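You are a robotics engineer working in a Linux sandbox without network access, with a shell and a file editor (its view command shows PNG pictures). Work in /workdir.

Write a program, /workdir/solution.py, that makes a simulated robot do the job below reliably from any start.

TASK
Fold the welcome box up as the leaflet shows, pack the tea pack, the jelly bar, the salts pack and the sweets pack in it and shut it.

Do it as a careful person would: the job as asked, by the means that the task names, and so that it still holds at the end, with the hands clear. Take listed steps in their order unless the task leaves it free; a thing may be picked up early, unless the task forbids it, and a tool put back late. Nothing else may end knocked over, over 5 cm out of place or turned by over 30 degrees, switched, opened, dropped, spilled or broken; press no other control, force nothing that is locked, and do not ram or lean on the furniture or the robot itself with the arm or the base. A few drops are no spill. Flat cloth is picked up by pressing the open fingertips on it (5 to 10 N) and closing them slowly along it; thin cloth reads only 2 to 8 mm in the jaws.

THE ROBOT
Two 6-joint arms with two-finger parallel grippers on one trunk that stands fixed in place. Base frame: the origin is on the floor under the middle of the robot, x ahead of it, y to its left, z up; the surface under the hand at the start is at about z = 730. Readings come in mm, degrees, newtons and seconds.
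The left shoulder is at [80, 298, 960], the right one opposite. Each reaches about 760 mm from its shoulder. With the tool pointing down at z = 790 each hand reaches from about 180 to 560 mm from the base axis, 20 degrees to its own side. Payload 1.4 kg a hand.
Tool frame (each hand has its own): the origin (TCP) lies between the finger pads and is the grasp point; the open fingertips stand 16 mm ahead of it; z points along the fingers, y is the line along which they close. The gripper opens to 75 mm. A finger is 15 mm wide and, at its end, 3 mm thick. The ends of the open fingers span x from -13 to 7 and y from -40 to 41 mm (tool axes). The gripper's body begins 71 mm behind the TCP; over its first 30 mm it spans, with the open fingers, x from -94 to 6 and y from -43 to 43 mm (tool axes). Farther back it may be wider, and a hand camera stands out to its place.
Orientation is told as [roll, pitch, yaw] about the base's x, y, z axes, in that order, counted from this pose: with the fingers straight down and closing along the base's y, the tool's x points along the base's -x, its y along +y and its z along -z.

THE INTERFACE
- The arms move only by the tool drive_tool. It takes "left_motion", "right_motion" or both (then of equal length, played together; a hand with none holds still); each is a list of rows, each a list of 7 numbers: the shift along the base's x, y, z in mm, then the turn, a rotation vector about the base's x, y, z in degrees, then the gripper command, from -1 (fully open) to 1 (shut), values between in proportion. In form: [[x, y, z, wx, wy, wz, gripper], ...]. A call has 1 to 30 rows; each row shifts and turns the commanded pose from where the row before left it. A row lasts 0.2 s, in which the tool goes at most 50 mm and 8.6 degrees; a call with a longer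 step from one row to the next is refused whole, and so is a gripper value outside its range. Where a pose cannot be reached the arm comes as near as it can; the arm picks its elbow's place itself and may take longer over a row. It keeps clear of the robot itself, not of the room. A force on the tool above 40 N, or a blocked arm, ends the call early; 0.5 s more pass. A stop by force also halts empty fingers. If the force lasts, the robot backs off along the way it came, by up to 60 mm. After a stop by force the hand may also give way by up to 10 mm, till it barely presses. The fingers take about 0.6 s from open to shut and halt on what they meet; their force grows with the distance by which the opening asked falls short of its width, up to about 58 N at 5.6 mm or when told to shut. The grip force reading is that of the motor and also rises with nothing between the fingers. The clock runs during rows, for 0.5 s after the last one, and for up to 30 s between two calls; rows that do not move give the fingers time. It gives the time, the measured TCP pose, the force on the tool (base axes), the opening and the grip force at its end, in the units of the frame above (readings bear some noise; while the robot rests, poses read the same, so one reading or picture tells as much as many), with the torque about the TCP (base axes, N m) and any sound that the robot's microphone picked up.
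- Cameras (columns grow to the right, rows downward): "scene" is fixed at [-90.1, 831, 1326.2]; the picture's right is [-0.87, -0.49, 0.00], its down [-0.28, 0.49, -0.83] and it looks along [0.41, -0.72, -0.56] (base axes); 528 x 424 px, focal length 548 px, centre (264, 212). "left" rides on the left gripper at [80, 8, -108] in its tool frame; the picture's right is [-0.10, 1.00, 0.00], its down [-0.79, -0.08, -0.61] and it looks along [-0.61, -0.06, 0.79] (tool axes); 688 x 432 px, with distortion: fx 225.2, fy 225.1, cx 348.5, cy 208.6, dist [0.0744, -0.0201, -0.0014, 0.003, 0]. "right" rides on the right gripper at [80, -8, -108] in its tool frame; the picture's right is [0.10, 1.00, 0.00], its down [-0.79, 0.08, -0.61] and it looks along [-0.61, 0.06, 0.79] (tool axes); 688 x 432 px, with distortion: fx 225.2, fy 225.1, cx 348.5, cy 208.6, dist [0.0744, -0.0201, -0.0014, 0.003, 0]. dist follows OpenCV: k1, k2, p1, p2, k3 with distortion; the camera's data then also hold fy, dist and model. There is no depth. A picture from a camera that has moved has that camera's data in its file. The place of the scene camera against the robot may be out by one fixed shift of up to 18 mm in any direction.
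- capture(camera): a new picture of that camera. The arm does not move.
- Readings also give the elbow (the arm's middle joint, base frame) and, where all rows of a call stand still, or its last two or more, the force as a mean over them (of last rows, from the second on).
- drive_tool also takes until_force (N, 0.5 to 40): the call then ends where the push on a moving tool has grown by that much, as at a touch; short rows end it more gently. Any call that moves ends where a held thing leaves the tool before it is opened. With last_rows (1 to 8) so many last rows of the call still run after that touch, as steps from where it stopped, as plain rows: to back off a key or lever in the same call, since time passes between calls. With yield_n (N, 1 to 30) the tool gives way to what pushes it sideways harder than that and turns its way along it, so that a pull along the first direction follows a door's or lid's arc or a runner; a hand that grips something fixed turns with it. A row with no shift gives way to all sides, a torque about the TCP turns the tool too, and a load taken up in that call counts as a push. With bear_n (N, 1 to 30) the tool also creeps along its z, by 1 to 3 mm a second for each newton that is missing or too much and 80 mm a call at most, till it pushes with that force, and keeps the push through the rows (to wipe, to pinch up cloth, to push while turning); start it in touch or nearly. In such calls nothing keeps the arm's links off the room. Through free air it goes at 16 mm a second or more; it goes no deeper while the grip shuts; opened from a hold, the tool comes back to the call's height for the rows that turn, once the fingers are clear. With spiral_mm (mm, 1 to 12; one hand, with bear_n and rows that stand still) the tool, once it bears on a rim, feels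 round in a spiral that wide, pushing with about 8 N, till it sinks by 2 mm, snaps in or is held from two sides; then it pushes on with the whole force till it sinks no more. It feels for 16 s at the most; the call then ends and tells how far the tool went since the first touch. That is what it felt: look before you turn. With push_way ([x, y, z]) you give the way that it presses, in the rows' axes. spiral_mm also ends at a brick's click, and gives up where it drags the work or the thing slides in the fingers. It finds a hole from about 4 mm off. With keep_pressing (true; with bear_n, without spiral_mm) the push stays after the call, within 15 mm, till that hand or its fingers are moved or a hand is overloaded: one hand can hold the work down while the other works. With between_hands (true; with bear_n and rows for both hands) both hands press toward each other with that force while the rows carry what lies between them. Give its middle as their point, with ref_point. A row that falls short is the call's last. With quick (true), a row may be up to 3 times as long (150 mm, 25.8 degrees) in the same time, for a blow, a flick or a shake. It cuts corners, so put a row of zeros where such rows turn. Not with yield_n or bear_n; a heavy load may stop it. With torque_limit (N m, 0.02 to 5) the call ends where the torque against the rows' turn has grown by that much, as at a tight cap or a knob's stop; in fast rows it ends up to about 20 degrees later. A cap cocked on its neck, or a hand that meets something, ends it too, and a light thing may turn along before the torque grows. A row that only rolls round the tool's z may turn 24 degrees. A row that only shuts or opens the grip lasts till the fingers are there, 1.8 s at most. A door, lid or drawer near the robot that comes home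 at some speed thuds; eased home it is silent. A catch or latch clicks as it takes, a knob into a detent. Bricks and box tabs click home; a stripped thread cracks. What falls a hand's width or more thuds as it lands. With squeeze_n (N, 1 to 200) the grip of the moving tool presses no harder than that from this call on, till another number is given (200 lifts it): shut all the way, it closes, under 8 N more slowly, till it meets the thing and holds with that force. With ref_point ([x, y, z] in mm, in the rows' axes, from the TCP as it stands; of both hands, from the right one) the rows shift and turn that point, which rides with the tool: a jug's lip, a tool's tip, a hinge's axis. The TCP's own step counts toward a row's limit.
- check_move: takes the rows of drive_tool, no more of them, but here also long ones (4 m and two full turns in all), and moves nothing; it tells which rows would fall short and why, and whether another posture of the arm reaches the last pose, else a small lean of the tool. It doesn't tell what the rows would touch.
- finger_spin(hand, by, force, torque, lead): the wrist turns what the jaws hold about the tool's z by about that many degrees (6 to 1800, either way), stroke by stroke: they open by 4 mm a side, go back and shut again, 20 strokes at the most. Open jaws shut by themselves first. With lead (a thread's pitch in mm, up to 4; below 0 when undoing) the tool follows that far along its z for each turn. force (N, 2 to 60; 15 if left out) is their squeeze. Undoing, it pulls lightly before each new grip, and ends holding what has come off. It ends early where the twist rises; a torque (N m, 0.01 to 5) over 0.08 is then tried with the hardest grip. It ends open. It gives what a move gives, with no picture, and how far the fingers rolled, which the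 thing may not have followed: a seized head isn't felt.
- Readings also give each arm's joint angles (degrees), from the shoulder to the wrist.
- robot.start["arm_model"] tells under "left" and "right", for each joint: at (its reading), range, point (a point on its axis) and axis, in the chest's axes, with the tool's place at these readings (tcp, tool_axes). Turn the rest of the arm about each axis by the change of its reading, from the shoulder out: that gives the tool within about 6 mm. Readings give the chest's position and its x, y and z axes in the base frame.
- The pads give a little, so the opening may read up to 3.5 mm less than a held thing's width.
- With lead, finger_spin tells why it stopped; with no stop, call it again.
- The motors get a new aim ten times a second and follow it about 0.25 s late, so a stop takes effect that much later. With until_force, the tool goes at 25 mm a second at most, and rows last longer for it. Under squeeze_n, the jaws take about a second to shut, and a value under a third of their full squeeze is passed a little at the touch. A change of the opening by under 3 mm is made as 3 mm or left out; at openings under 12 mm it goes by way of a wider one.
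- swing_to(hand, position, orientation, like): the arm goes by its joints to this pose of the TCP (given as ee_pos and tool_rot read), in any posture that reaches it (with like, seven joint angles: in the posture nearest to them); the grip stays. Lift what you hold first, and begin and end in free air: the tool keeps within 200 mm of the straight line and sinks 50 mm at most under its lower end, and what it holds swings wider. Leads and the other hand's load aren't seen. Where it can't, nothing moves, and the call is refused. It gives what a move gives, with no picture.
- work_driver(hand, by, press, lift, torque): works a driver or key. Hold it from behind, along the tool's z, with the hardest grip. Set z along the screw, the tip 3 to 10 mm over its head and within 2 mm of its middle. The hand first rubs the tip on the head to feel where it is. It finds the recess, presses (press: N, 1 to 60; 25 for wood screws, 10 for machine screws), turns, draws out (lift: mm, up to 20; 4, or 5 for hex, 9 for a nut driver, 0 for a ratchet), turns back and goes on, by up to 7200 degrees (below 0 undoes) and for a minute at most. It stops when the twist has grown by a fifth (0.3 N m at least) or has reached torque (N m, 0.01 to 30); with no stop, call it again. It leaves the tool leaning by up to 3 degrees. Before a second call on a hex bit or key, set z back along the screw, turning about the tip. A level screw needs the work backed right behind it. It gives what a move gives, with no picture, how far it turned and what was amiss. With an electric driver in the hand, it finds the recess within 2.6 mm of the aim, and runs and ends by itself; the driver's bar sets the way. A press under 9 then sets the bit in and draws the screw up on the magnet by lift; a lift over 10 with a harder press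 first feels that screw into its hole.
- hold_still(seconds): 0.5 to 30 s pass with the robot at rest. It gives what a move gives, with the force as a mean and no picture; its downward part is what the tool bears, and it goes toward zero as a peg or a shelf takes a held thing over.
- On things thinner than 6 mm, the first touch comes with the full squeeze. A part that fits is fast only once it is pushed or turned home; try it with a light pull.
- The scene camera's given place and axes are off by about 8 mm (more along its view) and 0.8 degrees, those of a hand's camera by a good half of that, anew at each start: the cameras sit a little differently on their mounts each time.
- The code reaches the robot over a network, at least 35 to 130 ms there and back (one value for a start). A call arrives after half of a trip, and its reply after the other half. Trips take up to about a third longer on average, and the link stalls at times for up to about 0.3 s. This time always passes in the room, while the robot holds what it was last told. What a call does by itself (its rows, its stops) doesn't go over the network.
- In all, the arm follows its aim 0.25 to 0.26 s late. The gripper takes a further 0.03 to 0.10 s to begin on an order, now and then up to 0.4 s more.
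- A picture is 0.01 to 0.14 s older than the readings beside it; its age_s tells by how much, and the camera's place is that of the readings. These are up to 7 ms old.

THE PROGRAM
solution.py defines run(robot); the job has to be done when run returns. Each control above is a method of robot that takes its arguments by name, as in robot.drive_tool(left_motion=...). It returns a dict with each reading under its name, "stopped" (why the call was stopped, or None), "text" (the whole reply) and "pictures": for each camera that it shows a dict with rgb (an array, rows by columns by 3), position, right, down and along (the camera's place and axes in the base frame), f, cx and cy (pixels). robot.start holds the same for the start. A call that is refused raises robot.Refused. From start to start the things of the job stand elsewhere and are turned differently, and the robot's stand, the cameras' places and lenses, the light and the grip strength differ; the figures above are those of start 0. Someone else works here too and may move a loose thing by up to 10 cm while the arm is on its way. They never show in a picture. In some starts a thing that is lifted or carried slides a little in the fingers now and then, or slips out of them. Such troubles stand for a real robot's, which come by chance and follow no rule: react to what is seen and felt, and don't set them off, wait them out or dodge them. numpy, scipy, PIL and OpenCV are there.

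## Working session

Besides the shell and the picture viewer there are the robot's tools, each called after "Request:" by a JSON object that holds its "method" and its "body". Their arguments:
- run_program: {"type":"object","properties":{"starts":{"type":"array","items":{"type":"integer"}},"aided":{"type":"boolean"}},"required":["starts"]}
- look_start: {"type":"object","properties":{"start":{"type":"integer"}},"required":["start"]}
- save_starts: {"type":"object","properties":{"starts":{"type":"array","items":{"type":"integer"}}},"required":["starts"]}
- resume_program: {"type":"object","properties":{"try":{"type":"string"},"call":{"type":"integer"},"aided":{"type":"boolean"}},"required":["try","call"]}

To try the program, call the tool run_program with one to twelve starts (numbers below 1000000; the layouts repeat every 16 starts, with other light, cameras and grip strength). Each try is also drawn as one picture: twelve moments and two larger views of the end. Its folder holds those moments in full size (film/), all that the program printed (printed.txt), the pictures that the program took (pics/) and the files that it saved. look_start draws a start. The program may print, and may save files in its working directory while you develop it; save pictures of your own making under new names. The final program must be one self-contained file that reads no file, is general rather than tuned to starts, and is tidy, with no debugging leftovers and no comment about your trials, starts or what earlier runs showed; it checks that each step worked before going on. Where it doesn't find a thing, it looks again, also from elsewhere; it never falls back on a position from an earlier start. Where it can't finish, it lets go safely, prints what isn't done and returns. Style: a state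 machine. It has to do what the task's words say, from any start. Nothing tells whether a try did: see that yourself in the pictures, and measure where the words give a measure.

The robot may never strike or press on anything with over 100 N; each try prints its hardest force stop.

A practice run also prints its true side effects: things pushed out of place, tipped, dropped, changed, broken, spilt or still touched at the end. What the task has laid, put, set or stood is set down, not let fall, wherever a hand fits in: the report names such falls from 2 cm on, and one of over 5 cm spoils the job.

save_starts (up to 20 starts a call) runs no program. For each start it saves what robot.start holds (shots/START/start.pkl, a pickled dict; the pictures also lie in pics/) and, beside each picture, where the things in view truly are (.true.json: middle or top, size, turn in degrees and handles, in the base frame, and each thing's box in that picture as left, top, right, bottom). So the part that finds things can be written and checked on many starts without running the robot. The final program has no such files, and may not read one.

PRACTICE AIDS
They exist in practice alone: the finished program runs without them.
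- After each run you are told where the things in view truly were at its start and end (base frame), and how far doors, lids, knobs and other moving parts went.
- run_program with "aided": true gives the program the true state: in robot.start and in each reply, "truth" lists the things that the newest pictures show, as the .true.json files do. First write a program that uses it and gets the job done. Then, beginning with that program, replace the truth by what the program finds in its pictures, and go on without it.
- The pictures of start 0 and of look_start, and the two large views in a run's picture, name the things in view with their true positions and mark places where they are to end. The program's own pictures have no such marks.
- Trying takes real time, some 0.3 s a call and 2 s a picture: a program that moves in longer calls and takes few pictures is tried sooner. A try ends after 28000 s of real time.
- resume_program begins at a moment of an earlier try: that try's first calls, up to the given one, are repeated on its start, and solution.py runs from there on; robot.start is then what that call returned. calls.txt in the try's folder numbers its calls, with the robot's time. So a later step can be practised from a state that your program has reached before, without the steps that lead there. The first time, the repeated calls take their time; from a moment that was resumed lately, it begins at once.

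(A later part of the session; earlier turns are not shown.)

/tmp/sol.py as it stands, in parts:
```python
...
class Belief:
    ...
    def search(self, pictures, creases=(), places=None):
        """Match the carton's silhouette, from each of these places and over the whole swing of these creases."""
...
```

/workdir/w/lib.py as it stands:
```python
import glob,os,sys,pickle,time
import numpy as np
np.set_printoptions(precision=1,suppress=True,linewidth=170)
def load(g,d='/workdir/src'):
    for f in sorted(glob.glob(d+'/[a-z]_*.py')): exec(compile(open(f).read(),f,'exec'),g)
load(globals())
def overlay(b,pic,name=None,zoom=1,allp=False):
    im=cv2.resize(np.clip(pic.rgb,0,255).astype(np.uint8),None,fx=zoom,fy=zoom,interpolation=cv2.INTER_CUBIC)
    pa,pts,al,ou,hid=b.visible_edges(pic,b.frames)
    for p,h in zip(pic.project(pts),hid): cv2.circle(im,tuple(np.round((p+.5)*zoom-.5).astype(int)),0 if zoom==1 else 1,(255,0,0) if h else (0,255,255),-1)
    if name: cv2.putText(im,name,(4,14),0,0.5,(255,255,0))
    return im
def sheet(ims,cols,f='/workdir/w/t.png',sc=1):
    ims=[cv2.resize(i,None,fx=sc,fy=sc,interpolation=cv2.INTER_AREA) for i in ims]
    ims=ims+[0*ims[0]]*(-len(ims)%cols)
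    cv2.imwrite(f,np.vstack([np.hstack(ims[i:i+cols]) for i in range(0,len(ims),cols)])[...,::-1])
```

```bash
cd /workdir; cat src/k_job.py
```

```text
# ----------------------------------------------------------------------------- the job

class State(Enum):
    SURVEY = "finding the blank and the packs"
    CLEAR = "clearing the packs from around the blank"
    ALIGN = "sliding the blank into reach"
    BACK_WALL = "folding up the back wall"
    FRONT_WALL = "folding up the front wall"
    EARS = "folding in the ears"
    SIDE_WALLS = "folding up the side walls"
    LOCK = "locking the side walls"
    PACK = "packing"
    WINGS = "folding the lid's wings"
    LID = "shutting the lid"
    DONE = "done"


SURVEY_VIEWS = ((400, 170, 200), 0), ((270, 340, 220), 0), ((450, 320, 190), -90), ((330, 150, 200), -90)
ANY_PLACE = list(product((340, 480), (-100, 40, 180), range(-180, 180, 30)))


class Job:
    """Each state looks at what is believed, does the next piece of its work, checks it and names the next state."""

    def __init__(self, robot):
        self.hands, self.packs = Hands(robot), all_packs()
        self.belief = self.hands.belief
        self.state, self.attempts = State.SURVEY, Counter()
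        self.leaflet, self.flat_place = np.zeros((0, 2)), None
        self.locked, self.packed, self.calibrated = [], [], False

    def run(self):
        try:
            while self.state is not State.DONE:
                self.step()
        except Trouble as trouble:
            self.withdraw()
            states = list(State)
            print(f"Gave up: {trouble}. Not done:", "; ".join(state.value for state in states[states.index(self.state):-1]))

    def step(self):
        try:
            self.state = getattr(self, self.state.name.lower())()
        except (Interrupted, self.hands.robot.Refused) as reason:
            print(f"While {self.state.value}: {reason}")
            self.recover()

    def attempt(self, what, limit):
        self.attempts[what] += 1
        if self.attempts[what] > limit:
            raise Trouble(f"{self.state.value} didn't work")

    # -- looking

    def inspect(self, *creases):
        """With both hands clear, find the carton and these folds anew."""
        hands = self.hands
        for view in (parked, beside):
            hands.move({side: view(hands, side, 60) for side in SIDES})
            x, y, _, yaw = self.belief.place
            near = list(product(x + vec(-60, 0, 60), y + vec(-60, 0, 60), yaw + vec(-20, 0, 20)))
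            if hands.review([hands.picture(side) for side in SIDES], creases, near):
                break
        else:
            if not hands.review(self.view_from(*SURVEY_VIEWS[1]), [*creases, "back", "front", "lid"], ANY_PLACE):
                raise Trouble("the carton can't be made out")
        park(hands, *SIDES)

    def gauge_lid(self):
        """The angle of the nearly shut lid; from low at its side, each camera sees its far edge against the table."""
        hands = self.hands
        hands.move({side: hands.at(side, (-45, 185, 32), attitude(-40), 60) for side in SIDES})
        self.belief.expect("lid", 86, 4)
        self.belief.expect("tuck", 104, 0.5)
        for side in SIDES:
            hands.look(side)
        return self.angle("lid")

    def view_from(self, point, yaw):
        self.hands.move({side: Goal(point * vec(1, side, 1) + TABLE * Z, attitude(side * yaw), 0) for side in SIDES})
        return [self.hands.picture(side) for side in SIDES]

    def find_packs(self, packs):
        for view in SURVEY_VIEWS[1:]:
            if any(pack.place is None for pack in packs):
                pictures = self.view_from(*view)
                for pack in packs:
                    pack.spot(pictures)
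        if any(pack.place is None for pack in packs):
            raise Trouble("a pack can't be found")

    def angle(self, crease):
        return self.belief.angle(crease)

    def others(self, pack):
        return [other for other in self.packs if other is not pack and other.place is not None]

    def is_near(self, target, shift, twist):
        x, y, _, yaw = self.belief.place
        return np.hypot(x - target[0], y - target[1]) < shift and abs(wrap(yaw - target[2])) < twist

    def bring_to(self, target, shift=18, twist=7):
        """Slide the part-folded carton to where the hands can work on it."""
        hands = self.hands
        for _ in range(3):
            if self.is_near(target, shift, twist):
                break
            if len(self.locked) == 2:
                shove(hands, target)
            else:
                flat = [side for side in SIDES if self.angle(("outer", side)) < 10 > self.angle(("inner", side))]
                slide(hands, target, [spot for spot in SIDE_SPOTS if np.sign(spot[1]) in flat] + BASE_SPOTS)
            self.inspect()

    # -- going wrong

    def withdraw(self):
        """Set down what is carried, let go and bring both hands clear."""
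        hands = self.hands
        for side in SIDES:
            for _ in range(2):
                try:
                    width = hands.arms[side].width
                    if hands.laden(side) and self.state in (State.CLEAR, State.PACK):
                        goal = hands.here(side, PAD)
                        hands.move({side: goal.shifted((TABLE + PACK_HEIGHT / 2 - goal.point[2]) * Z)}, speed=60, rest=1)
                    width = 0 if width < 0.5 else min(OPEN, width + (10 if self.state is State.PACK else 60))
                    goal = hands.here(side).shifted(width=width)
                    hands.move({side: goal}, rest=1, squeeze_n=200)
                    goal = goal.shifted(10 * Z - 25 * goal.frame[:, 2])
                    hands.move({side: [goal, goal.shifted(max(TABLE + 130 - goal.point[2], 10) * Z + side * 20 * Y)]}, speed=90)
                    break
                except (Interrupted, hands.robot.Refused):
                    continue

    def recover(self):
        self.attempt("recovery", 20)
        self.withdraw()
        try:
            if self.state in (State.SURVEY, State.CLEAR, State.ALIGN):
                self.state = State.SURVEY
            else:
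                self.inspect(*self.loose_creases())
        except (Interrupted, self.hands.robot.Refused):
            self.recover()

    def loose_creases(self):
        """The folds that the present state may have changed."""
        def pairs(*names):
            return [(name, side) for name in names for side in SIDES]

        if self.state in (State.BACK_WALL, State.FRONT_WALL, State.EARS):
            return ["back", "front", *pairs("front ear", "back ear", "wing")]
        if self.state in (State.SIDE_WALLS, State.LOCK):
            return ["back", "front", *(crease for crease in pairs("outer", "top", "inner") if crease[1] not in self.locked)]
        return ["lid", "tuck", *pairs("wing")]

    # -- the states

    def survey(self):
        self.attempt("survey", 6)
        found = False
        for pack in self.packs:
            pack.place, pack.doubt = None, np.inf
        for index, view in enumerate(SURVEY_VIEWS):
            if index > 1 and found and all(pack.doubt < 5 for pack in self.packs):
                break
            pictures = self.view_from(*view)
            self.belief.note_floor(pictures)
            if found:
                self.hands.review(pictures)
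            else:
                self.belief.loosen(100, 90)
                found = self.hands.review(pictures, (), ANY_PLACE, needed=0.5)
            self.leaflet = np.vstack([self.leaflet, *map(leaflet_points, pictures)])
            for pack in self.packs:
                pack.spot(pictures, pack.doubt)
        if not found:
            return State.SURVEY
        near = self.leaflet[np.abs(self.leaflet[:, 1]) < 295]
        room = np.min(near[:, 0] - np.sqrt(295 ** 2 - near[:, 1] ** 2), initial=380)
        self.flat_place = vec(np.clip(room, 300, 358), 0, 4)
        return State.CLEAR

    def swept(self):
        """Points of the table that the blank passes over, or where the hands work."""
        outline, start = np.vstack([EDGE_POINT[::3], *OUTLINES]), self.belief.place[[0, 1, 3]]
        shift, twist = self.flat_place[:2] - start[:2], wrap(self.flat_place[2] - start[2])
        shares = [(share, share * (abs(twist) <= 30)) for share in np.linspace(0, 1, 6)] + [(1, share) for share in np.linspace(0, 1, 12)]
        points = [(outline @ turn((start[2] + turned * twist) * Z).T)[:, :2] + start[:2] + shifted * shift for shifted, turned in shares]
        return np.vstack(points + [np.array(list(product(range(190, 531, 20), range(-250, 251, 20))))])

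    def clear(self):
        self.find_packs(self.packs)
        blocked = self.swept()
        for pack in self.packs:
            if pack.distance(blocked) < 22:
                self.attempt(("clear", pack.name), 5)
                set_aside(self.hands, pack, self.others(pack), np.vstack([blocked, self.leaflet]))
                return State.CLEAR
        return State.ALIGN

    def align(self):
        hands = self.hands
        if not self.is_near(self.flat_place, 16, 6):
            self.attempt("align", 9)
            hands.move({side: hands.here(side).shifted(max(TABLE + 110 - hands.here(side).point[2], 0) * Z) for side in SIDES})
            slide(hands, self.flat_place, FLAT_SPOTS)
            x, y, _, yaw = self.belief.place
            near = list(product(x + vec(-50, 0, 50), y + vec(-50, 0, 50), yaw + vec(-30, 0, 30)))
            return State.ALIGN if hands.review(self.view_from((340, 170, 180), 0), (), near, 0.45) else State.SURVEY
        for point, frame in (((0, 130, 150), attitude()), ((0, 135, 70), attitude(-90, 0, 0, 15)), ((10, 95, 50), attitude(0, 25, 0, 20))):
            point += max(350 - self.belief.place[0], 0) * X
            hands.move({side: hands.at(side, point, frame, OPEN) for side in SIDES})
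            for side in SIDES:
                hands.look(side)
        park(hands, *SIDES)
        return State.BACK_WALL

    def working_hand(self, what):
        return LEFT if self.attempts[what] in (3, 4) else RIGHT

    def back_wall(self):
        hands, wall = self.hands, self.angle("back")
        if wall > 66:
            return State.FRONT_WALL
        self.attempt("back wall", 5)
        side = self.working_hand("back wall")
        if wall < 22:
            x = max(self.flat_place[0] - 30 * (1 - self.attempts["back wall"] % 2), 300)
            self.bring_to(vec(x, 0, -4 * side), 20, 10)
            lift_by_ear(hands, side, BACK, 44)
            wall, ear = 42, 33
        else:
            ear = self.angle(("back ear", side))
            pinch_ear(hands, side, BACK, wall, ear)
        bend_over(hands, side, BACK, wall, ear, vec(395, 0, -18 * side), vec(385, 0, 15))
        self.inspect("back", ("back ear", side), ("wing", side))
        return State.BACK_WALL

    def front_wall(self):
        hands, wall = self.hands, self.angle("front")
        if wall > 68:
            return State.EARS
        self.attempt("front wall", 6)
        side = RIGHT
        if wall < 30:
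            self.bring_to(vec(385, 0, 15))
            tip_up_front(hands, side)
        else:
            self.bring_to(vec(408, 0, -3), 22, 9)
            wall, ear = wall + 8, self.angle(("front ear", side))
            pinch_ear(hands, side, FRONT, wall, ear)
            bend_over(hands, side, FRONT, wall, ear, vec(365, 0, -12), vec(355, 0, 4))
        self.inspect("front", "back", ("front ear", side))
        return State.FRONT_WALL

    def ears(self):
        hands = self.hands
        for side in (RIGHT, LEFT):
            ends = [end for end in (BACK, FRONT) if self.angle((EAR_NAME[end], side)) < 62]
            if ends:
                self.attempt(("ears", side), 4)
                self.bring_to(HOME)
                hold_down(hands, -side)
                hands.look(side)
                for end in ends:
                    fold_ear(hands, side, end)
                park(hands, side)
                let_go(hands, -side)
                self.inspect("back", "front", *((name, side) for name in EAR_NAME.values()))
                return State.EARS
        return State.SIDE_WALLS

    def side_walls(self):
        hands = self.hands
        for side in (LEFT, RIGHT):
            if self.angle(("outer", side)) < 22:
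                self.attempt(("side wall", side), 4)
                self.bring_to(HOME, 22, 9)
                hold_down(hands, -side, out=4)
                raise_side(hands, side)
                park(hands, side)
                let_go(hands, -side)
                self.inspect(("outer", side), "back", "front")
                return State.SIDE_WALLS
        return State.LOCK

    def lock(self):
        hands = self.hands
        if len(self.locked) == 2:
            return State.PACK
        side = LEFT if self.locked else RIGHT
        self.attempt(("lock", side), 4)
        self.bring_to(HOME, 30, 11)
        if self.locked:
            clamp_side_wall(hands, -side)
        elif self.angle("front") > 77 and self.angle("back") > 75:
            stand_back(hands, -side)
        else:
            stand_front(hands, side)
            stand_back(hands, -side)
            release_front(hands, side)
        hands.look(side)
        if self.angle(("outer", side)) < 22:
            raise_side(hands, side)
        hands.clicks = 0
        stuck = roll_side(hands, side) and pinch_flat(hands, side) and not stroke_down(hands, side, 12, 18)
        release_pinch(hands, -side)
        if stuck:
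            stand_front(hands, -side)
            stroke_down(hands, side, 16, 22)
            release_front(hands, -side)
        if hands.clicks >= 2:
            self.locked.append(side)
            for crease in ("outer", "top", "inner", "front ear", "back ear"):
                self.belief.expect((crease, side), 90, 1)
        release_pinch(hands, side)
        self.inspect(*self.loose_creases())
        return State.LOCK

    def pack(self):
        hands = self.hands
        if len(self.packed) == len(self.packs):
            return State.WINGS
        pack = self.packs[len(self.packed)]
        if pack.place is None and lies_inside(hands, pack):
            self.packed.append(pack)
            park(hands, pack.side)
            return State.PACK
        self.attempt(("pack", pack.name), 7)
        if not self.packed:
            self.bring_to(LID_PLACE, 20, 8)
        if pack.place is None:
            park(hands, *SIDES)
            self.find_packs([pack])
            park(hands, *SIDES)
        grip = pick(hands, pack, self.others(pack), [STOW_PITCH])
        if grip is None:
            set_aside(hands, pack, self.others(pack), np.vstack([self.belief.place[:2], self.leaflet]))
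        else:
            stow(hands, pack, grip)
        return State.PACK

    def wings(self):
        hands, wings = self.hands, [("wing", side) for side in SIDES]
        least = min(map(self.angle, wings))
        if least > 87 and self.angle("tuck") > 52:
            return State.LID
        self.attempt("wings", 8)
        self.bring_to(LID_PLACE, 26, 10)
        if least < 40:
            roll_wings(hands)
        elif least <= 87:
            flatten_wings(hands, 164 + 2 * max(self.attempts["wings"] - 2, 0))
        else:
            fold_tuck(hands, RIGHT)
        self.inspect("lid", "tuck", *wings)
        return State.WINGS

    def lid(self):
        hands, side = self.hands, RIGHT
        if self.angle("lid") > 68 and self.gauge_lid() > 86.5:
            return State.DONE
        self.attempt("lid", 5)
        if self.angle("lid") > 68:
            hands.move({side: [over_lid(hands, side), on_lid(hands, side, self.angle("lid"), off=25)]})
            tucked = True
        else:
            self.bring_to(LID_PLACE, 26, 10)
            hands.move({side: over_lid(hands, side)})
            tucked = lead_tuck_in(hands, side)
        if tucked:
            press_lid(hands, side)
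        leave_lid(hands, side)
        self.belief.expect("lid", 88 if tucked else 45, 6)
        self.belief.expect("tuck", 92 if tucked else 64, 6)
        self.inspect("lid", "tuck")
        return State.LID


def run(robot):
    Job(robot).run()
```

```bash
cd /workdir; cat w/aid.py; cat w/f.sh w/lk.sh w/z.sh; cat w/rl.py; ls runs | tail -30
```

```text
"""dev wrapper: logging, truth, checkpoints"""
import sys; sys.path.insert(0,'/workdir/w')
from lib import *
import builtins,re,traceback
def short(n):
    w=n.replace('welcome box ','').split(); return ''.join(x[0] for x in w).upper() if len(w)>1 or w[0]!='lid' else 'LID'
def fm(v): return '('+' '.join(f'{round(x)}' for x in v)+')'
def cname(n):
    return {'front':'FW','back':'BW','lid':'LID','tuck':'TF'}[n] if isinstance(n,str) else 'LR'[n[1]<0]+{'front ear':'FE','back ear':'BE','wing':'LW','outer':'OW','top':'WT','inner':'IW'}[n[0]]
class Spy:
    def __init__(s,robot):
        s.r=robot; s.start=robot.start; s.Refused=robot.Refused; s.n=0; s.T={}; s.now=[]; s.t=0; s.note(robot.start)
    def note(s,r):
        s.t=r.get('time_s',s.t)
        if r.get('truth'):
            s.now=r['truth']
            for t in r['truth']: s.T[t['name']]=t
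    def __getattr__(s,k):
        f=getattr(s.r,k)
        def g(**kw):
            try: r=f(**kw)
            finally: s.n+=1
            s.note(r); s.last=r; return r
        return g
    def A(s,T=None): return {short(t['name']):t['now'] for t in (s.now if T is None else T) if 'now' in t}
    def ang(s):
        b=s.T.get('welcome box')
        if not b: return ''
        return f"B{fm(np.array(b['centre'])-(0,0,731))}{wrap(b['yaw']+90):.0f}"+(f"/{b['tilt']}" if b['tilt'] else '')+' '+' '.join(f"{k}={v:.0f}" for k,v in sorted(s.A().items()) if abs(v)>2.5)
def where():
    f=sys._getframe(2)
    while f.f_code.co_filename.endswith(('d_motion.py','aid.py')) or f.f_code.co_name[0]=='<': f=f.f_back
    return f'{f.f_code.co_name}:{f.f_lineno}'
_drive,_look,_picture,_review,_step,_spot,_inspect=Hands.drive,Hands.look,Hands.picture,Hands.review,Job.step,Pack.spot,Job.inspect
CFG=dict(until=None,job=None,strict=0)
def drive(s,rows,opt):
    goals=dict(s.goal); c=s.clicks
    nt=s.note; first=[]
    def note(r):
        nt(r)
        if not first:
            first.append(r); first.append(' | '.join(f"{NAME[h][0]}{fm(s.point(h))} e{fm(s.miss(h))} F{fm(s.arms[h].force)}"+(f" w{s.arms[h].width:.1f}" if 0.5<s.arms[h].width<74 else '') for h in rows)+' '+s.robot.ang())
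        return r
    s.note=note
    try: ok=_drive(s,rows,opt)
    finally: del s.note
    r=first[0]
    print(' ',s.robot.n,where(),first[1],r.get('heard',''))
    if not ok: print('!!',s.robot.n,where(),(r['stopped'] or '')[:70],*(fm(r[NAME[h]+'_contact_force']) for h in SIDES),' '.join(l[l.find('row'):][:130] for l in r['text'].split('\n') if 'out of reach' in l))
    return ok
def picture(s,side):
    p=_picture(s,side); n=p.n=s.robot.n; p.truth=s.robot.now
    pickle.dump(dict(side=side,state=dump(s),truth=s.robot.now,where=where(),data={k:v for k,v in s.robot.last['pictures'][NAME[side]].items()}),open(f'p{n:03d}.pkl','wb'))
    return p
def perr(s):
    t=s.robot.T.get('welcome box'); b=s.belief
    return fm(np.r_[b.place[:2]-t['centre'][:2],wrap(b.place[3]-t['yaw']-90)]) if t else ''
def look(s,side):
    p0=s.here(side).point; p=_look(s,side); b=s.belief
    cv2.imwrite(f'o{p.n:03d}.jpg',overlay(b,p,f'{p.n} {NAME[side]}')[...,::-1]); A=s.robot.A()
    print(' ',p.n,where(),'look',NAME[side][0],'d',fm(s.here(side).point-p0),'err',perr(s),' '.join(f'{cname(n)}~{b.angle(n):.0f}/{A[cname(n)]:.0f}' for n in CREASES if cname(n) in A and abs(b.angle(n)-A[cname(n)])>4))
    return p
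def review(s,pictures,creases=(),places=None,needed=.3):
    pickle.dump(dict(state=dump(s),pics=[p.n for p in pictures],creases=creases,places=places,needed=needed),open(f'r{pictures[0].n:03d}.pkl','wb'))
    ok=_review(s,pictures,creases,places,needed); b=s.belief; A={}
    for p in pictures: cv2.imwrite(f'o{p.n:03d}.jpg',overlay(b,p,f'{p.n} {NAME[p.side]}')[...,::-1]); A.update(s.robot.A(p.truth))
    print('=',pictures[0].n,'review',f'{b.agreement:.2f}','' if ok else 'LOST','err',perr(s),' '.join(f"{cname(n)}~{b.angle(n):.0f}/{A.get(cname(n),np.nan):.0f}" for n in CREASES if n in creases and max(abs(b.angle(n)),abs(A.get(cname(n),0)))>3 or abs(b.angle(n)-A.get(cname(n),b.angle(n)))>6))
    return ok
def spot(s,pictures,*a):
    ok=_spot(s,pictures,*a); t=CFG['job'].hands.robot.T.get(s.name)
    if ok or not a: print('  spot',s.name[:3],*((fm(s.place),f'{s.doubt:.1f}','err',fm(np.r_[s.place[:2]-t['centre'][:2],wrap(s.place[2]-t['yaw'],180)]) if t else '') if ok else ['none']))
    return ok
def step(s):
    r=s.hands.robot; CFG['job']=s
    pickle.dump(dict(job=dumpjob(s),n=r.n,t=r.t,T=r.T),open(f'mark_{r.n}.pkl','wb')); n=r.n; st=s.state
    if CFG['until'] and s.state.name==CFG['until']: s.state=State.DONE; return
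    if CFG['strict'] and s.attempts['recovery']>=CFG['strict']: s.state=State.DONE; return
    _step(s)
    if r.n>n: print('#',st.name,f'{n}-{r.n} t={r.t:.0f}',r.ang())
Hands.drive,Hands.look,Hands.picture,Hands.review,Job.step,Pack.spot=drive,look,picture,review,step,spot
def dump(s): return pickle.dumps({k:v for k,v in s.__dict__.items() if k not in('robot','reply','note')})
def undump(robot,blob):
    s=Hands.__new__(Hands); s.__dict__.update(pickle.loads(blob)); s.robot=robot; return s
def dumpjob(j): return dump(j.hands),pickle.dumps({k:v for k,v in j.__dict__.items() if k not in('hands','belief')})
def resume(robot,run,n):
    m=pickle.load(open(glob.glob(f'/workdir/runs/{run}*/mark_{n}.pkl')[0],'rb')); robot.n=m['n']; robot.T={**m['T'],**robot.T}
    j=Job(robot); j.hands=undump(robot,m['job'][0]); j.belief=j.hands.belief; j.__dict__.update(pickle.loads(m['job'][1])); fresh(j); CFG['job']=j; return j
def main(f):
    def run(robot):
        o=open('out.txt','w',buffering=1); p=builtins.print
        builtins.print=lambda *a,**k: p(*a,**{**k,'file':o})
        try: f(Spy(robot))
        except Exception: print('EXC',traceback.format_exc())
        builtins.print=p
    return run
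def auto(robot,runs='*'):
    """fresh job, or the checkpoint whose time matches the resumed moment"""
    t=robot.start['time_s']
    if t<1: return Job(robot)
    best=None
    for f in glob.glob(f'/workdir/runs/{runs}*/mark_*.pkl'):
        m=pickle.load(open(f,'rb'))
        d=abs(m['t']-t)
        if d<40:
            a=pickle.loads(m['job'][0])['arms']; d=d*.2+sum(np.abs(a[s].joints-np.array(robot.start[NAME[s]+'_joint angles'])[JOINTS]).sum() for s in SIDES)
            if best is None or d<best[0]: best=(d,f,m)
    print('resume',best[:2]); m=best[2]; robot.n=m['n']; robot.T={**m['T'],**robot.T}
    j=Job(robot); j.hands=undump(robot,m['job'][0]); j.belief=j.hands.belief; j.__dict__.update(pickle.loads(m['job'][1])); fresh(j); CFG['job']=j; return j

def fresh(j):
    old={p.name:p for p in j.packs}; j.packs=all_packs()
    for p in j.packs: p.place,p.doubt=old[p.name].place,old[p.name].doubt
    j.packed=[p for p in j.packs if p.name in [q.name for q in j.packed]]
    h=Hands(j.hands.robot)
    for k,v in h.__dict__.items(): j.hands.__dict__.setdefault(k,v)
#!/bin/bash
# f.sh run a b [cols] [strip]: log lines of calls a..b, at most 45
awk -v a=$2 -v b=$3 '/^  spot/ && on {print} /^(  |!! |= )[0-9]/ {n=($1=="!!"||$1=="=")?$2:$1; on=(n>=a && n<=b); if(on) print}' /workdir/runs/$1*/out.txt | sed -E "s/ ($5)=-?[0-9]+//g; s/ +$//; s/^  //; s/ ([a-z_]{6})[a-z_]*:/ \1:/; s/ e\([^)]*\)/$([ -n "$E" ] && echo '&')/g" | cut -c1-${4:-150} | head -${N:-45}; echo
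#!/bin/bash
# lk.sh run_start a b : lock details
N=${N:-70} bash /workdir/w/f.sh $1 $2 $3 ${C:-120} 'LLW|RLW|LID|TF|'${4:-XX} | grep -vE 'park|inspec|releas|withdr' | sed -E 's/ B\(([0-9]+) (-?[0-9]+) (-?[0-9]+)\)(-?[0-9]+)/ \1,\2,\4/; s/ F\(/(/g; s/ ([a-z_]{6}):/ \1/'
#!/bin/bash
# z.sh run [starts]: compact trouble summary
for f in $(ls -v /workdir/runs/$1*/out.txt); do s=$(basename $(dirname $f)); s=${s#*start}; [ -n "$2" ] && [[ " $2 " != *" $s "* ]] && continue
python3 - $f $s <<'P'
import re,sys
out=[];ev=[];last=None
for l in open(sys.argv[1]):
    if l.startswith('#'):
        _,st,span=l.split()[:3]; a,b=span.split('-'); st=st[:4]
        if ev or st!=last: out.append(f"{st}@{a}"+(f"[{'; '.join(ev)}]" if ev else ''))
        elif out: out[-1]+='+'
        last=None if ev else st; ev=[]
    elif l.startswith('!!'):
        w=l.split(); ev.append(f"{w[1]} {w[2]} "+('slip' if 'left the' in l else 'FORCE' if 'force' in l else 'body' if 'body' in l else re.sub(r'.*row \d+: ','',l.strip())[:34]))
    elif l.startswith('While') and 'stopped in' not in l and 'out of reach' not in l: ev.append(l.split(': ')[1].strip()[4:24])
    elif l.startswith(('Gave','EXC')): out.append(l.strip()[:60])
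    elif 'LOST' in l: ev.append('LOST'+l.split()[1])
print(sys.argv[2]+':',' '.join(out))
P
done
import re,sys,glob
for run in sys.argv[1:]:
  for f in sorted(glob.glob(f'/workdir/runs/{run}*/out.txt'),key=lambda s:int(re.search(r'start(\d+)',s)[1])):
    L=open(f).read().split('\n'); i=0; hold=''
    B=lambda l:(lambda m:[int(m[k]) for k in (1,2,4)])(re.search(r'B\((-?\d+) (-?\d+) (-?\d+)\)(-?\d+)',l))
    A=lambda l,k:(re.search(r' '+k+r'=(-?\d+)',l) or [0,'-'])[1]
    while i<len(L):
        l=L[i]
        if re.match(r'  \d+ (stand_back|clamp_side_wall|stand_front|hold_\w+)',l) and ' look' not in l: hold=l.split()[1][:7]+' '+re.search(r'[lr]\([^)]*\)',l)[0]+re.search(r'F\([^)]*\)',l)[0][1:]
        if re.match(r'  \d+ roll_side',l):
            R=[]
            while i<len(L) and not L[i].startswith('#'):
                R.append(L[i]); i+=1
            r=[x for x in R if re.match(r'  \d+ roll_side',x)]; s='R' if ' r(' in r[0] else 'L'; k=r[3:] if len(r)>12 else r
            b0=B(r[0]); b=B(k[min(3,len(k)-1)]); p=[x for x in R if re.match(r'  \d+ pinch_flat',x)] or r[-1:]
            print(f.split('/')[-2][:3],f.split('start')[1][:2].strip('/'),r[0].split()[0],s,hold,'d',*[x-y for x,y in zip(b,b0)],'T',*[A(x,s+'WT') for x in k[:7]],'>',A(p[-1],s+'WT'),A(p[-1],s+'IW'),'FW',next((A(x,'FW') for x in R if A(x,'FW')!='-'),'-'),'clk' if any('click, click' in x for x in R) else 'c1' if any('click' in x for x in R) else '---')
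        i+=1
078_start0
079_start0
080_start0
081_start0
082_start0
083_start0
084_start0
085_start0
086_start0
087_start0
088_start0
089_start1
089_start10
089_start3
089_start4
089_start7
089_start9
090_start0
090_start11
090_start12
090_start13
090_start14
090_start15
090_start2
090_start4
090_start5
090_start6
090_start7
090_start8
091_start6
```

```bash
cd /workdir; python w/rl.py 089 090 | cut -c1-220
```

```text
089 1 295 R stand_b l(21 92 14)(-7 0 15) d -3 2 -2 T 11 26 48 67 81 88 90 > 78 102 FW 83 clk
089 1 335 L clamp_s r(-21 93 18)(-6 0 14) d 0 0 0 T 12 29 42 68 82 97 100 > 74 106 FW 87 clk
089 3 268 R stand_b l(26 90 18)(-3 0 13) d -3 2 -2 T 12 25 40 61 81 87 90 > 64 116 FW 83 ---
089 3 328 R stand_b l(24 95 16)(-2 0 13) d 0 1 0 T 46 46 43 29 40 54 68 > 70 110 FW 83 clk
089 3 390 L clamp_s r(-19 90 22)(-2 1 12) d 0 0 0 T 11 23 41 61 79 97 101 > 74 106 FW 87 clk
089 9 274 R stand_b l(20 93 20)(-4 0 14) d 0 0 0 T 12 23 36 55 77 98 102 > 73 107 FW 90 clk
089 9 319 L clamp_s r(-18 94 20)(-3 0 13) d 0 0 0 T 16 33 47 64 74 96 98 > 73 107 FW 90 clk
089 10 284 R stand_b l(25 91 23)(-6 0 15) d -4 3 -3 T 11 23 40 64 79 84 89 > 73 108 FW 86 clk
089 10 328 L clamp_s r(-18 94 20)(-2 0 14) d 0 0 0 T 15 26 41 60 66 92 100 > 72 108 FW 87 clk
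090 0 402 R stand_b l(20 92 11)(-1 -2 9) d -8 8 -6 T 10 15 27 49 26 23 23 > 24 - FW 80 ---
090 0 451 R stand_b l(23 96 14)(1 2 16) d 0 0 0 T 31 38 46 56 83 89 91 > 57 121 FW 82 ---
090 0 511 R stand_b l(27 90 20)(2 0 6) d -3 6 -3 T 66 69 69 74 26 61 60 > 50 132 FW 72 ---
090 2 336 R stand_b l(22 92 20)(-4 1 12) d -2 2 -1 T 13 27 47 65 73 83 86 > 62 118 FW 84 clk
090 2 407 R stand_b l(25 93 19)(-2 0 11) d 0 0 0 T 88 88 88 87 87 87 87 > 87 92 FW 91 ---
090 2 462 R stand_b l(25 92 19)(-3 1 11) d 0 0 0 T 87 87 87 87 87 87 87 > 87 93 FW 88 ---
090 4 373 R stand_b l(21 95 18)(-1 -2 16) d 0 0 0 T 15 29 46 61 77 94 96 > 73 107 FW 90 ---
090 4 421 R stand_b l(23 105 18)(-1 1 17) d 0 0 0 T 84 84 84 84 84 83 83 > 83 96 FW 89 ---
090 4 468 R stand_b l(23 104 17)(-5 0 14) d 0 0 0 T 83 83 83 83 83 83 83 > 83 96 FW 87 ---
090 4 515 R stand_b l(22 101 18)(-5 0 16) d 0 0 0 T 82 82 82 82 82 82 82 > 82 97 FW 86 ---
090 5 316 R stand_b l(22 90 19)(-2 0 11) d -4 7 -3 T 10 13 10 5 - - - > 9 8 FW 80 ---
090 5 412 R stand_b l(26 90 21)(-2 0 11) d -14 15 -11 T 9 11 5 - - - - > 12 11 FW 80 ---
090 7 327 R stand_b l(23 90 18)(-2 2 10) d -7 7 -5 T 11 24 38 54 71 88 90 > 66 114 FW 87 clk
090 7 369 L clamp_s r(-18 94 22)(-2 0 14) d 1 0 0 T 16 32 47 71 77 95 97 > 70 110 FW 87 clk
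090 11 273 R stand_b l(18 92 12)(-2 0 10) d -3 4 -3 T 14 31 50 70 83 88 90 > 72 108 FW 86 clk
090 11 313 L clamp_s r(-17 93 20)(-3 -1 15) d 0 0 0 T 12 33 47 72 83 96 100 > 70 110 FW 87 clk
090 12 329 R stand_b l(21 92 19)(-4 1 11) d -7 7 -5 T 9 12 18 43 21 19 19 > 20 - FW 79 ---
090 12 405 R stand_b l(23 92 19)(-4 0 13) d 0 2 -1 T 24 34 40 52 79 90 94 > 58 120 FW 86 clk
090 12 449 L clamp_s r(-16 94 24)(-1 1 8) d 0 0 0 T 12 27 39 54 69 97 101 > 74 107 FW 87 clk
090 13 232 R stand_b l(23 90 23)(-6 3 15) d -8 9 -7 T 8 9 6 3 - - - > 9 8 FW 79 ---
090 14 458 R stand_b l(27 92 19)(-4 0 13) d -3 3 -2 T 6 10 8 4 - - - > 10 9 FW 78 ---
090 14 524 R stand_b l(25 93 18)(-4 0 12) d 0 2 -1 T 6 11 9 5 - - - > 12 10 FW 78 ---
090 14 606 R stand_b l(27 91 19)(-3 2 13) d 0 1 -1 T 7 11 17 47 24 24 24 > 63 - FW 64 ---
090 14 683 R stand_b l(25 90 19)(-4 0 13) d 0 0 0 T 26 30 36 63 58 54 52 > -10 120 FW 91 ---
```

```bash
cd /workdir; C=150 bash w/lk.sh 090_start13 212 245 'LFE|LBE|LOW|LWT|LIW'; C=150 bash w/lk.sh 090_start14 438 468 'LFE|LBE|LOW|LWT|LIW'
```

```text
213 stand_41 r(-13 56 112)(0 0 0) w73.4 376,-7,-7 BW=58 FW=66 RBE=80 RFE=81 ROW=40
214 stand_42 look r d (2 -2 0) err (-1 5 2)
215 stand_44 r(-12 54 76)(0 -1 0) w73.4 376,-7,-7 BW=58 FW=66 RBE=80 RFE=81 ROW=40
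216 stand_45 r(-14 56 72)(1 0 0) w73.4 376,-7,-7 BW=58 FW=66 RBE=80 RFE=81 ROW=40
217 stand_46 r(-13 54 25)(0 0 0) w73.4 376,-7,-7 BW=58 FW=66 RBE=80 RFE=81 ROW=40
218 stand_49 r(-10 55 1)(-3 1 16) w73.2 376,-7,-7 BW=58 FW=66 RBE=80 RFE=81 ROW=40
219 stand_52 look r d (0 1 1) err (-1 4 1)
220 stand_56 r(-12 54 2)(-3 0 13) w45.4 376,-7,-7 BW=59 FW=91 RBE=80 RFE=88 ROW=38
221 stand_56 r(-14 55 2)(-4 1 12) w43.2 376,-7,-7 BW=59 FW=92 RBE=80 RFE=88 ROW=38
222 stand_68 l(14 91 94)(-2 2 0) w36.0 376,-7,-7 FW=92 RBE=80 RFE=88 ROW=38
223 stand_69 look l d (0 0 0) err (-2 5 2) LFE~83/88 RFE~82/88 ROW~43/38
224 stand_71 l(43 92 37)(0 -1 0) w36.0 376,-7,-7 FW=92 RFE=88 ROW=38
225 stand_72 l(42 91 35)(-1 1 -1) w1.2 377,-6,-6 FW=92 RFE=88 ROW=38
226 stand_75 l(25 92 26)(-4 1 6) w1.2 377,-6,-6 FW=92 RBE=83 RFE=88 ROW=37
227 stand_76 l(23 90 23)(-6 3 15) w1.2 377,-6,-6 FW=92 RBE=83 RFE=88 ROW=37
231 lock:306 look r d (-2 2 -3) err (-7 0 1)
232 roll_s131 r(-1 191 44)(-1 0 0) 379,-6,-7 BW=88 ROW=37
233 roll_s132 r(0 166 39)(1 0 0) 379,-6,-7 RFE=81 ROW=37
234 roll_s133 r(-17 90 81)(-1 -2 0) w30.0 377,-4,-8 RBE=89 RFE=89 ROW=86
235 roll_s140 r(-21 78 81)(-1 -1 0) w30.0 376,-3,-9 RBE=90 RFE=90 RIW=6 ROW=90 RWT=8
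236 roll_s140 r(-22 76 75)(-1 -2 2) w30.0 373,1,-12 RBE=90 RFE=90 RIW=7 ROW=90 RWT=9
237 roll_s140 r(-25 78 67)(0 -2 2) w26.9 372,2,-13 RBE=90 RFE=90 RIW=4 ROW=90 RWT=6
238 roll_s140 r(-27 78 60)(-1 -2 4) w29.8 371,3,-14 RBE=90 RFE=90 ROW=90 RWT=3
239 roll_s140 r(-26 85 59)(0 -1 1) w30.0 371,3,-14 RBE=89 RFE=88 ROW=86
240 roll_s140 r(-29 103 46)(-1 0 -1) w26.9 371,3,-14 RBE=88 RFE=84 ROW=69
241 roll_s140 r(-29 109 40)(0 0 0) w26.9 371,3,-14 RBE=88 RFE=83 ROW=64
242 roll_s140 r(-26 90 56)(1 0 -1) w30.0 371,4,-14 RBE=89 RFE=87 ROW=78
243 roll_s140 r(-28 74 56)(-1 -2 1) w32.6 369,7,-16 RBE=90 RFE=90 ROW=90
244 roll_s140 r(-29 77 41)(0 -1 1) w35.8 369,7,-16 RBE=89 RFE=89 ROW=87
245 roll_s140 r(-28 84 31)(-1 0 1) w32.9 369,7,-16 RBE=89 RFE=88 RIW=4 ROW=86 RWT=4

439 stand_41 r(-15 62 106)(-2 0 1) w72.9 369,3,0 BW=60 FW=66 RBE=81 RFE=80 ROW=34
440 stand_42 look r d (3 -2 -1) err (1 -5 -1)
441 stand_44 r(-15 60 70)(0 0 0) w72.9 369,3,0 BW=60 FW=66 RBE=81 RFE=80 ROW=34
442 stand_45 r(-16 56 71)(-1 -1 0) w72.9 369,3,0 BW=60 FW=66 RBE=81 RFE=80 ROW=34
443 stand_46 r(-17 60 18)(-1 0 1) w72.9 369,3,0 BW=60 FW=66 RBE=81 RFE=80 ROW=34
444 stand_49 r(-16 62 -1)(-5 -1 17) w72.5 370,3,0 BW=60 FW=66 RBE=81 RFE=80 ROW=34
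445 stand_52 look r d (1 2 2) err (-1 -5 -1)
446 stand_56 r(-17 59 1)(-4 0 15) w41.3 369,3,0 BW=61 FW=92 RBE=81 RFE=88 ROW=28
447 stand_56 r(-20 59 1)(-4 0 19) w39.4 369,3,0 BW=61 FW=92 RBE=81 RFE=88 ROW=28
448 stand_68 l(15 93 91)(2 -1 0) w35.5 370,3,0 FW=92 RBE=81 RFE=88 ROW=28
449 stand_69 look l d (1 0 0) err (-2 -6 0) FW~87/92 RFE~81/88 ROW~37/28
450 stand_71 l(42 93 33)(0 -1 1) w35.5 370,3,0 FW=92 RBE=81 RFE=88 ROW=28
451 stand_72 l(40 91 31)(0 0 1) w1.2 370,4,0 FW=92 RBE=81 RFE=88 ROW=28
452 stand_75 l(27 91 20)(-1 0 3) w1.2 370,4,0 FW=92 RBE=81 RFE=88 ROW=28
453 stand_76 l(27 92 19)(-4 0 13) w1.2 370,4,0 FW=92 RBE=81 RFE=88 ROW=28
457 lock:306 look r d (-3 0 -5) err (-6 -9 -1)
458 roll_s131 r(-3 197 39)(0 0 0) 372,3,1 BW=87 ROW=28
459 roll_s132 r(-3 173 34)(1 0 -1) 372,3,1 BW=87 ROW=28
460 roll_s133 r(-20 96 76)(0 -1 0) w30.0 371,4,0 RBE=89 RFE=88 ROW=84 RWT=3
461 roll_s140 r(-24 83 76)(0 -2 0) w30.0 370,5,-1 RBE=90 RFE=90 RIW=4 ROW=90 RWT=6
462 roll_s140 r(-25 82 71)(0 -2 1) w30.0 370,5,-1 RBE=90 RFE=90 RIW=8 ROW=90 RWT=10
463 roll_s140 r(-25 84 65)(0 -3 1) w26.9 370,5,-1 RBE=90 RFE=90 RIW=5 ROW=90 RWT=8
464 roll_s140 r(-25 85 59)(0 -3 3) w29.6 369,6,-1 RBE=91 RFE=91 ROW=90 RWT=4
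465 roll_s140 r(-24 89 58)(1 0 4) w30.0 369,6,-1 RBE=90 RFE=89 ROW=90
466 roll_s140 r(-23 98 57)(-1 -1 5) w26.9 369,6,-1 RBE=89 RFE=87 ROW=81
467 roll_s140 r(-27 110 42)(1 0 0) w24.2 369,6,-1 RBE=87 RFE=84 ROW=68
468 roll_s140 r(-29 95 52)(0 -1 -1) w30.0 369,6,-2/3 RBE=89 RFE=87 ROW=80
```

```bash
cd /workdir; C=150 bash w/lk.sh 089_start9 250 292 'LFE|LBE|LOW|LWT|LIW'; for s in 089_start1 089_start9 089_start3 090_start13 090_start14 090_start5 090_start7 090_start11 090_start12 090_start0 090_start2 090_start4; do echo $s $(grep -E 'bend_over' runs/$s/out.txt | grep -oE ' (FW|BW)=[0-9]+' | sort -t= -k1,1 -k2,2n | awk -F= '{m[$1]=$2} END{for(k in m) printf "%s%s ",k,m[k]}') '|' $(grep -E '^#' runs/$s/out.txt | grep -E 'BACK|FRONT|EARS|SIDE' | sed -E 's/.*(BW=[0-9]+).*( FW=[0-9]+).*/\1\2,/; s/^#.*(BW=[0-9]+).*/\1,/; s/^#.*//; s/[BF]W=//g'); done
```

```text
250 push_s21 r(-13 98 50)(-1 -1 -1) w70.1 369,11,-4 BW=58 FW=66 RBE=85 RFE=86 ROW=82
251 raise_29 r(-14 223 92)(0 0 0) w69.9 369,11,-4 BW=58 FW=66 RFE=78
253 let_go36 l(-18 28 105)(0 -1 -1) 369,11,-4 BW=58 FW=66 RFE=78
254 let_go37 l(-37 238 131)(-1 0 0) w59.5 369,11,-4 RBE=80 RFE=78 ROW=38
= 256 review 0.79  err (6 -13 -2) FW~67/nan BW~58/nan ROW~40/38
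259 stand_39 r(-8 60 111)(0 0 0) 369,11,-4 BW=58 FW=66 RBE=80 RFE=78 ROW=38
260 stand_40 look r d (1 -1 -1) err (4 -14 -3)
261 stand_41 r(-9 57 26)(0 1 1) 371,11,-4 BW=58 FW=67 RBE=80 RFE=78 ROW=38
262 stand_42 r(-8 62 -1)(-3 0 14) 371,11,-4 BW=58 FW=67 RBE=79 RFE=78 ROW=38
263 stand_46 r(-10 61 0)(-3 0 12) w46.6 370,11,-4 BW=59 FW=91 RBE=79 RFE=87 ROW=33
264 stand_58 l(12 89 95)(-1 0 1) w35.5 370,11,-4 FW=91 RBE=79 RFE=87 ROW=33
265 stand_59 look l d (0 0 -1) err (3 -14 -2) RFE~78/87 ROW~40/33
266 stand_61 l(40 91 37)(0 0 0) w35.5 370,11,-4 FW=91 RBE=79 RFE=87 ROW=33
267 stand_62 l(38 89 35)(-2 1 0) w1.1 370,11,-4 FW=91 RBE=79 RFE=87 ROW=33
268 stand_65 l(21 91 21)(2 0 0) w1.1 370,11,-4 FW=91 RBE=81 RFE=87 ROW=32
269 stand_66 l(20 93 20)(-4 0 14) w1.1 370,11,-4 FW=91 RBE=81 RFE=87 ROW=29
273 lock:304 look r d (-1 0 1) err (2 -14 -2) FW~80/91
274 roll_s121 r(2 195 45)(0 -1 1) 371,11,-4 BW=88 ROW=29
275 roll_s122 r(3 171 41)(0 0 0) 371,11,-4 RBE=82 ROW=32
276 roll_s123 r(-14 94 81)(-1 -1 0) w30.2 371,11,-4 RBE=89 RFE=90 ROW=89
277 roll_s130 r(-15 84 81)(0 -2 0) w30.2 371,11,-4 RBE=90 RFE=90 RIW=10 ROW=90 RWT=12
278 roll_s130 r(-15 80 78)(0 -2 2) w30.2 371,11,-4 RBE=90 RFE=90 RIW=13 ROW=90 RWT=23
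279 roll_s130 r(-16 76 73)(1 -1 2) w27.4 371,11,-4 RBE=90 RFE=90 RIW=13 ROW=90 RWT=36
280 roll_s130 r(-15 73 67)(1 0 2) w30.4 371,11,-4 RBE=90 RFE=90 RIW=12 ROW=90 RWT=55
281 roll_s130 r(-14 86 64)(-1 0 3) w27.5 371,11,-4 RBE=88 RFE=89 RIW=11 ROW=76 RWT=77
282 roll_s130 r(-15 100 56)(-1 0 2) w27.4 371,11,-4 RBE=87 RFE=89 RIW=9 ROW=61 RWT=98
283 roll_s130 r(-15 105 54)(1 0 3) w24.5 371,11,-4 RBE=86 RFE=88 RIW=8 ROW=55 RWT=102
284 roll_s130 r(-16 88 63)(0 -1 1) w27.5 371,11,-4 RBE=88 RFE=89 RIW=6 ROW=72 RWT=88
285 roll_s130 r(-17 69 64)(0 -1 1) w33.4 371,11,-4 RBE=89 RFE=90 RIW=4 ROW=88 RWT=77
286 roll_s130 r(-17 71 54)(-2 -1 6) w33.6 371,11,-4 RBE=89 RFE=89 RIW=16 ROW=86 RWT=92
287 roll_s130 r(-16 72 41)(1 0 2) w30.7 371,11,-4 RBE=89 RFE=90 RIW=49 ROW=88 RWT=90
288 roll_s130 r(-15 78 36)(0 2 2) w24.2 371,11,-4 RBE=89 RFE=90 RIW=56 ROW=89 RWT=101
289 roll_s130 r(-15 80 35)(0 1 1) w17.3 371,11,-4 RBE=90 RFE=90 RIW=63 ROW=89 RWT=101
290 roll_s130 r(-13 78 37)(-1 -1 1) w10.2 374,13,-4/1 RBE=90 RFE=90 RIW=77 ROW=90 RWT=90
!! 290 roll_s130 stopped in row 1 (right hand): the held thing left the tool; the comma (0 1 0) (-1 -1 1)
291 roll_s130 l(22 95 20)(-1 0 14) w1.1 374,13,-4 RBE=90 RFE=90 RIW=80 ROW=90 RWT=88
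292 roll_s130 r(-14 77 36)(0 -1 3) w9.8 374,13,-4 RBE=90 RFE=90 RIW=80 ROW=90 RWT=88

089_start1 BW142 FW141 |
089_start9 BW141 FW141 |
089_start3 BW142 FW141 |
090_start13 BW142 FW141 |
090_start14 BW142 FW140 |
090_start5 BW142 FW141 |
090_start7 BW142 FW141 |
090_start11 BW142 FW141 |
090_start12 BW142 FW140 |
090_start0 BW142 FW141 |
090_start2 BW142 FW141 |
090_start4 BW142 FW141 |
```

```bash
cd /workdir; for s in 089_start1 089_start9 090_start13 090_start14 090_start5 090_start7 090_start11 090_start12 090_start4; do echo $s; grep -E -A3 -m1 'stand_back:(66|76)' runs/$s/out.txt | sed -E 's/ (L|R)(FE|BE|OW|WT|IW|LW)=[-0-9]+//g; s/ e\([^)]*\)//; s/release_front/rf/' | cut -c1-100; done
```

```text
089_start1
  290 stand_back:66 l(21 92 14) F(-7 0 15) w1.1 B(372 7 0)-2 FW=92 
  291 rf:73 r(-12 55 2) F(-1 1 3) w42.2 B(372 7 0)-2 FW=92 
  292 rf:75 r(-19 56 107) F(0 -1 0) w72.4 B(373 7 0)-2 BW=89 FW=83 
  293 rf:76 r(-36 240 128) F(0 0 1) w60.5 B(373 7 0)-2 BW=89 FW=83 
089_start9
  269 stand_back:66 l(20 93 20) F(-4 0 14) w1.1 B(370 11 0)-4 FW=91 
  270 rf:73 r(-9 60 2) F(0 1 2) w46.7 B(371 11 0)-4 FW=91 
  271 rf:75 r(-12 63 111) F(1 0 0) w71.8 B(371 11 0)-4 BW=88 FW=91 
  272 rf:76 r(-33 242 131) F(0 1 0) w59.8 B(371 11 0)-4 BW=88 FW=91 
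090_start13
  227 stand_back:76 l(23 90 23) F(-6 3 15) w1.2 B(377 -6 0)-6 FW=92 
  228 rf:83 r(-15 51 4) F(0 -1 1) w42.5 B(377 -6 0)-6 FW=92 
  229 rf:85 r(-20 51 113) F(0 0 0) w72.2 B(378 -6 0)-6 BW=88 FW=82 
  230 rf:86 r(-36 238 131) F(0 0 0) w61.7 B(378 -6 0)-7 BW=88 FW=82 
090_start14
  453 stand_back:76 l(27 92 19) F(-4 0 13) w1.2 B(370 4 0)0 FW=92 
  454 rf:83 r(-20 57 3) F(-1 1 3) w38.2 B(370 4 0)0 FW=92 
  455 rf:85 r(-29 64 106) F(0 0 -1) w71.4 B(372 3 0)1 BW=87 FW=82 
  456 rf:86 r(-38 244 127) F(0 0 0) w59.7 B(372 3 0)1 BW=87 FW=82 
090_start5
  311 stand_back:76 l(22 90 19) F(-2 0 11) w1.0 B(375 -5 0)-3 FW=92 
  312 rf:83 r(-13 51 3) F(-1 1 1) w44.3 B(375 -5 0)-3 FW=92 
  313 rf:85 r(-18 53 111) F(-1 0 -1) w71.8 B(376 -5 0)-2 BW=87 FW=82 
  314 rf:86 r(-35 239 130) F(-1 1 0) w59.7 B(376 -5 0)-2 BW=88 FW=82 
090_start7
  322 stand_back:76 l(23 90 18) F(-2 2 10) w1.2 B(372 -10 0)-7 FW=92 
  323 rf:83 r(-16 51 3) F(0 1 2) w41.5 B(372 -10 0)-7 FW=92 
  324 rf:85 r(-21 51 113) F(0 0 -2) w72.0 B(373 -11 0)-7 BW=89 FW=82 
  325 rf:86 r(-35 238 131) F(0 -1 0) w60.0 B(373 -11 0)-7 BW=89 FW=82 
090_start11
  268 stand_back:76 l(18 92 12) F(-2 0 10) w1.1 B(379 -8 0)-8 FW=92 
  269 rf:83 r(-14 53 3) F(-1 0 4) w42.0 B(379 -8 0)-8 FW=92 
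  270 rf:85 r(-19 54 109) F(0 -1 0) w71.8 B(382 -9 0)-6 BW=88 FW=82 
  271 rf:86 r(-34 239 128) F(-1 0 -1) w59.9 B(382 -10 0)-6 BW=88 FW=82 
090_start12
  324 stand_back:76 l(21 92 19) F(-4 1 11) w1.1 B(376 -11 0)-7 FW=92 
  325 rf:83 r(-12 54 2) F(0 1 -1) w44.3 B(376 -11 0)-7 FW=92 
  326 rf:85 r(-15 54 112) F(0 0 0) w71.8 B(377 -11 0)-7 BW=88 FW=82 
  327 rf:86 r(-32 240 131) F(0 0 0) w59.8 B(378 -11 0)-7 BW=88 FW=82 
090_start4
  368 stand_back:76 l(21 95 18) F(-1 -2 16) w1.1 B(350 7 0)-1 FW=92 
  369 rf:83 r(-17 46 4) F(1 0 1) w39.0 B(350 7 0)-1 FW=92 
  370 rf:85 r(-24 44 111) F(0 0 0) w71.8 B(351 8 1)0/1 BW=84 FW=92 
  371 rf:86 r(-37 234 131) F(0 2 0) w59.9 B(351 8 1)0/1 BW=84 FW=92 
```

```bash
cd /workdir; for s in 089_start9 090_start13 090_start7; do echo $s; python3 - runs/$s/out.txt <<'P'
import re,sys
last={}
for l in open(sys.argv[1]):
    if 'pack' in l.lower() and l.startswith('#'): break
    if not re.match(r'  \d+ \w+:\d+ [lr]\(',l): continue
    for k in ('LLW','RLW','LID'):
        m=re.search(' '+k+r'=(-?\d+)',l)
        if m and abs(int(m[1])-last.get(k,0))>3:
            last[k]=int(m[1]); print('  ',*l.split()[:5],k,m[1])
P
done; ls runs/090_start13/o2[23]*.jpg; cat w/ov.py
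```

```text
089_start9
   105 bend_over:83 r(64 107 29) RLW -5
   108 bend_over:85 r(24 100 18) RLW -32
   110 bend_over:88 r(54 109 33) LID -4
   111 bend_over:89 r(63 108 32) RLW -21
   112 bend_over:90 r(71 149 74) RLW -16
090_start13
   57 bend_over:84 r(60 107 28) RLW -10
   57 bend_over:84 r(60 107 28) LID -6
   60 bend_over:86 r(24 98 19) RLW -38
   63 bend_over:90 r(62 106 32) RLW -27
   64 bend_over:91 r(70 148 75) RLW -20
090_start7
   152 bend_over:84 r(63 105 27) RLW -7
   152 bend_over:84 r(63 105 27) LID -4
   155 bend_over:86 r(25 96 19) RLW -35
   158 bend_over:90 r(62 107 31) RLW -24
   159 bend_over:91 r(71 148 74) RLW -18
runs/090_start13/o223.jpg
runs/090_start13/o231.jpg
from lib import *
ims=[]
for a in sys.argv[3:]:
    r,n=a.split(':'); f=glob.glob(f'/workdir/runs/{r}/o{int(n):03d}.jpg')
    if f: im=cv2.imread(f[0])[...,::-1].copy()
    else: im=pickle.load(open(f'/workdir/runs/{r}/p{int(n):03d}.pkl','rb'))['data']['rgb'].copy()
    cv2.putText(im,a,(4,30),0,.5,(255,255,0)); ims.append(im)
sheet(ims,int(sys.argv[1]),sc=float(sys.argv[2]))
```

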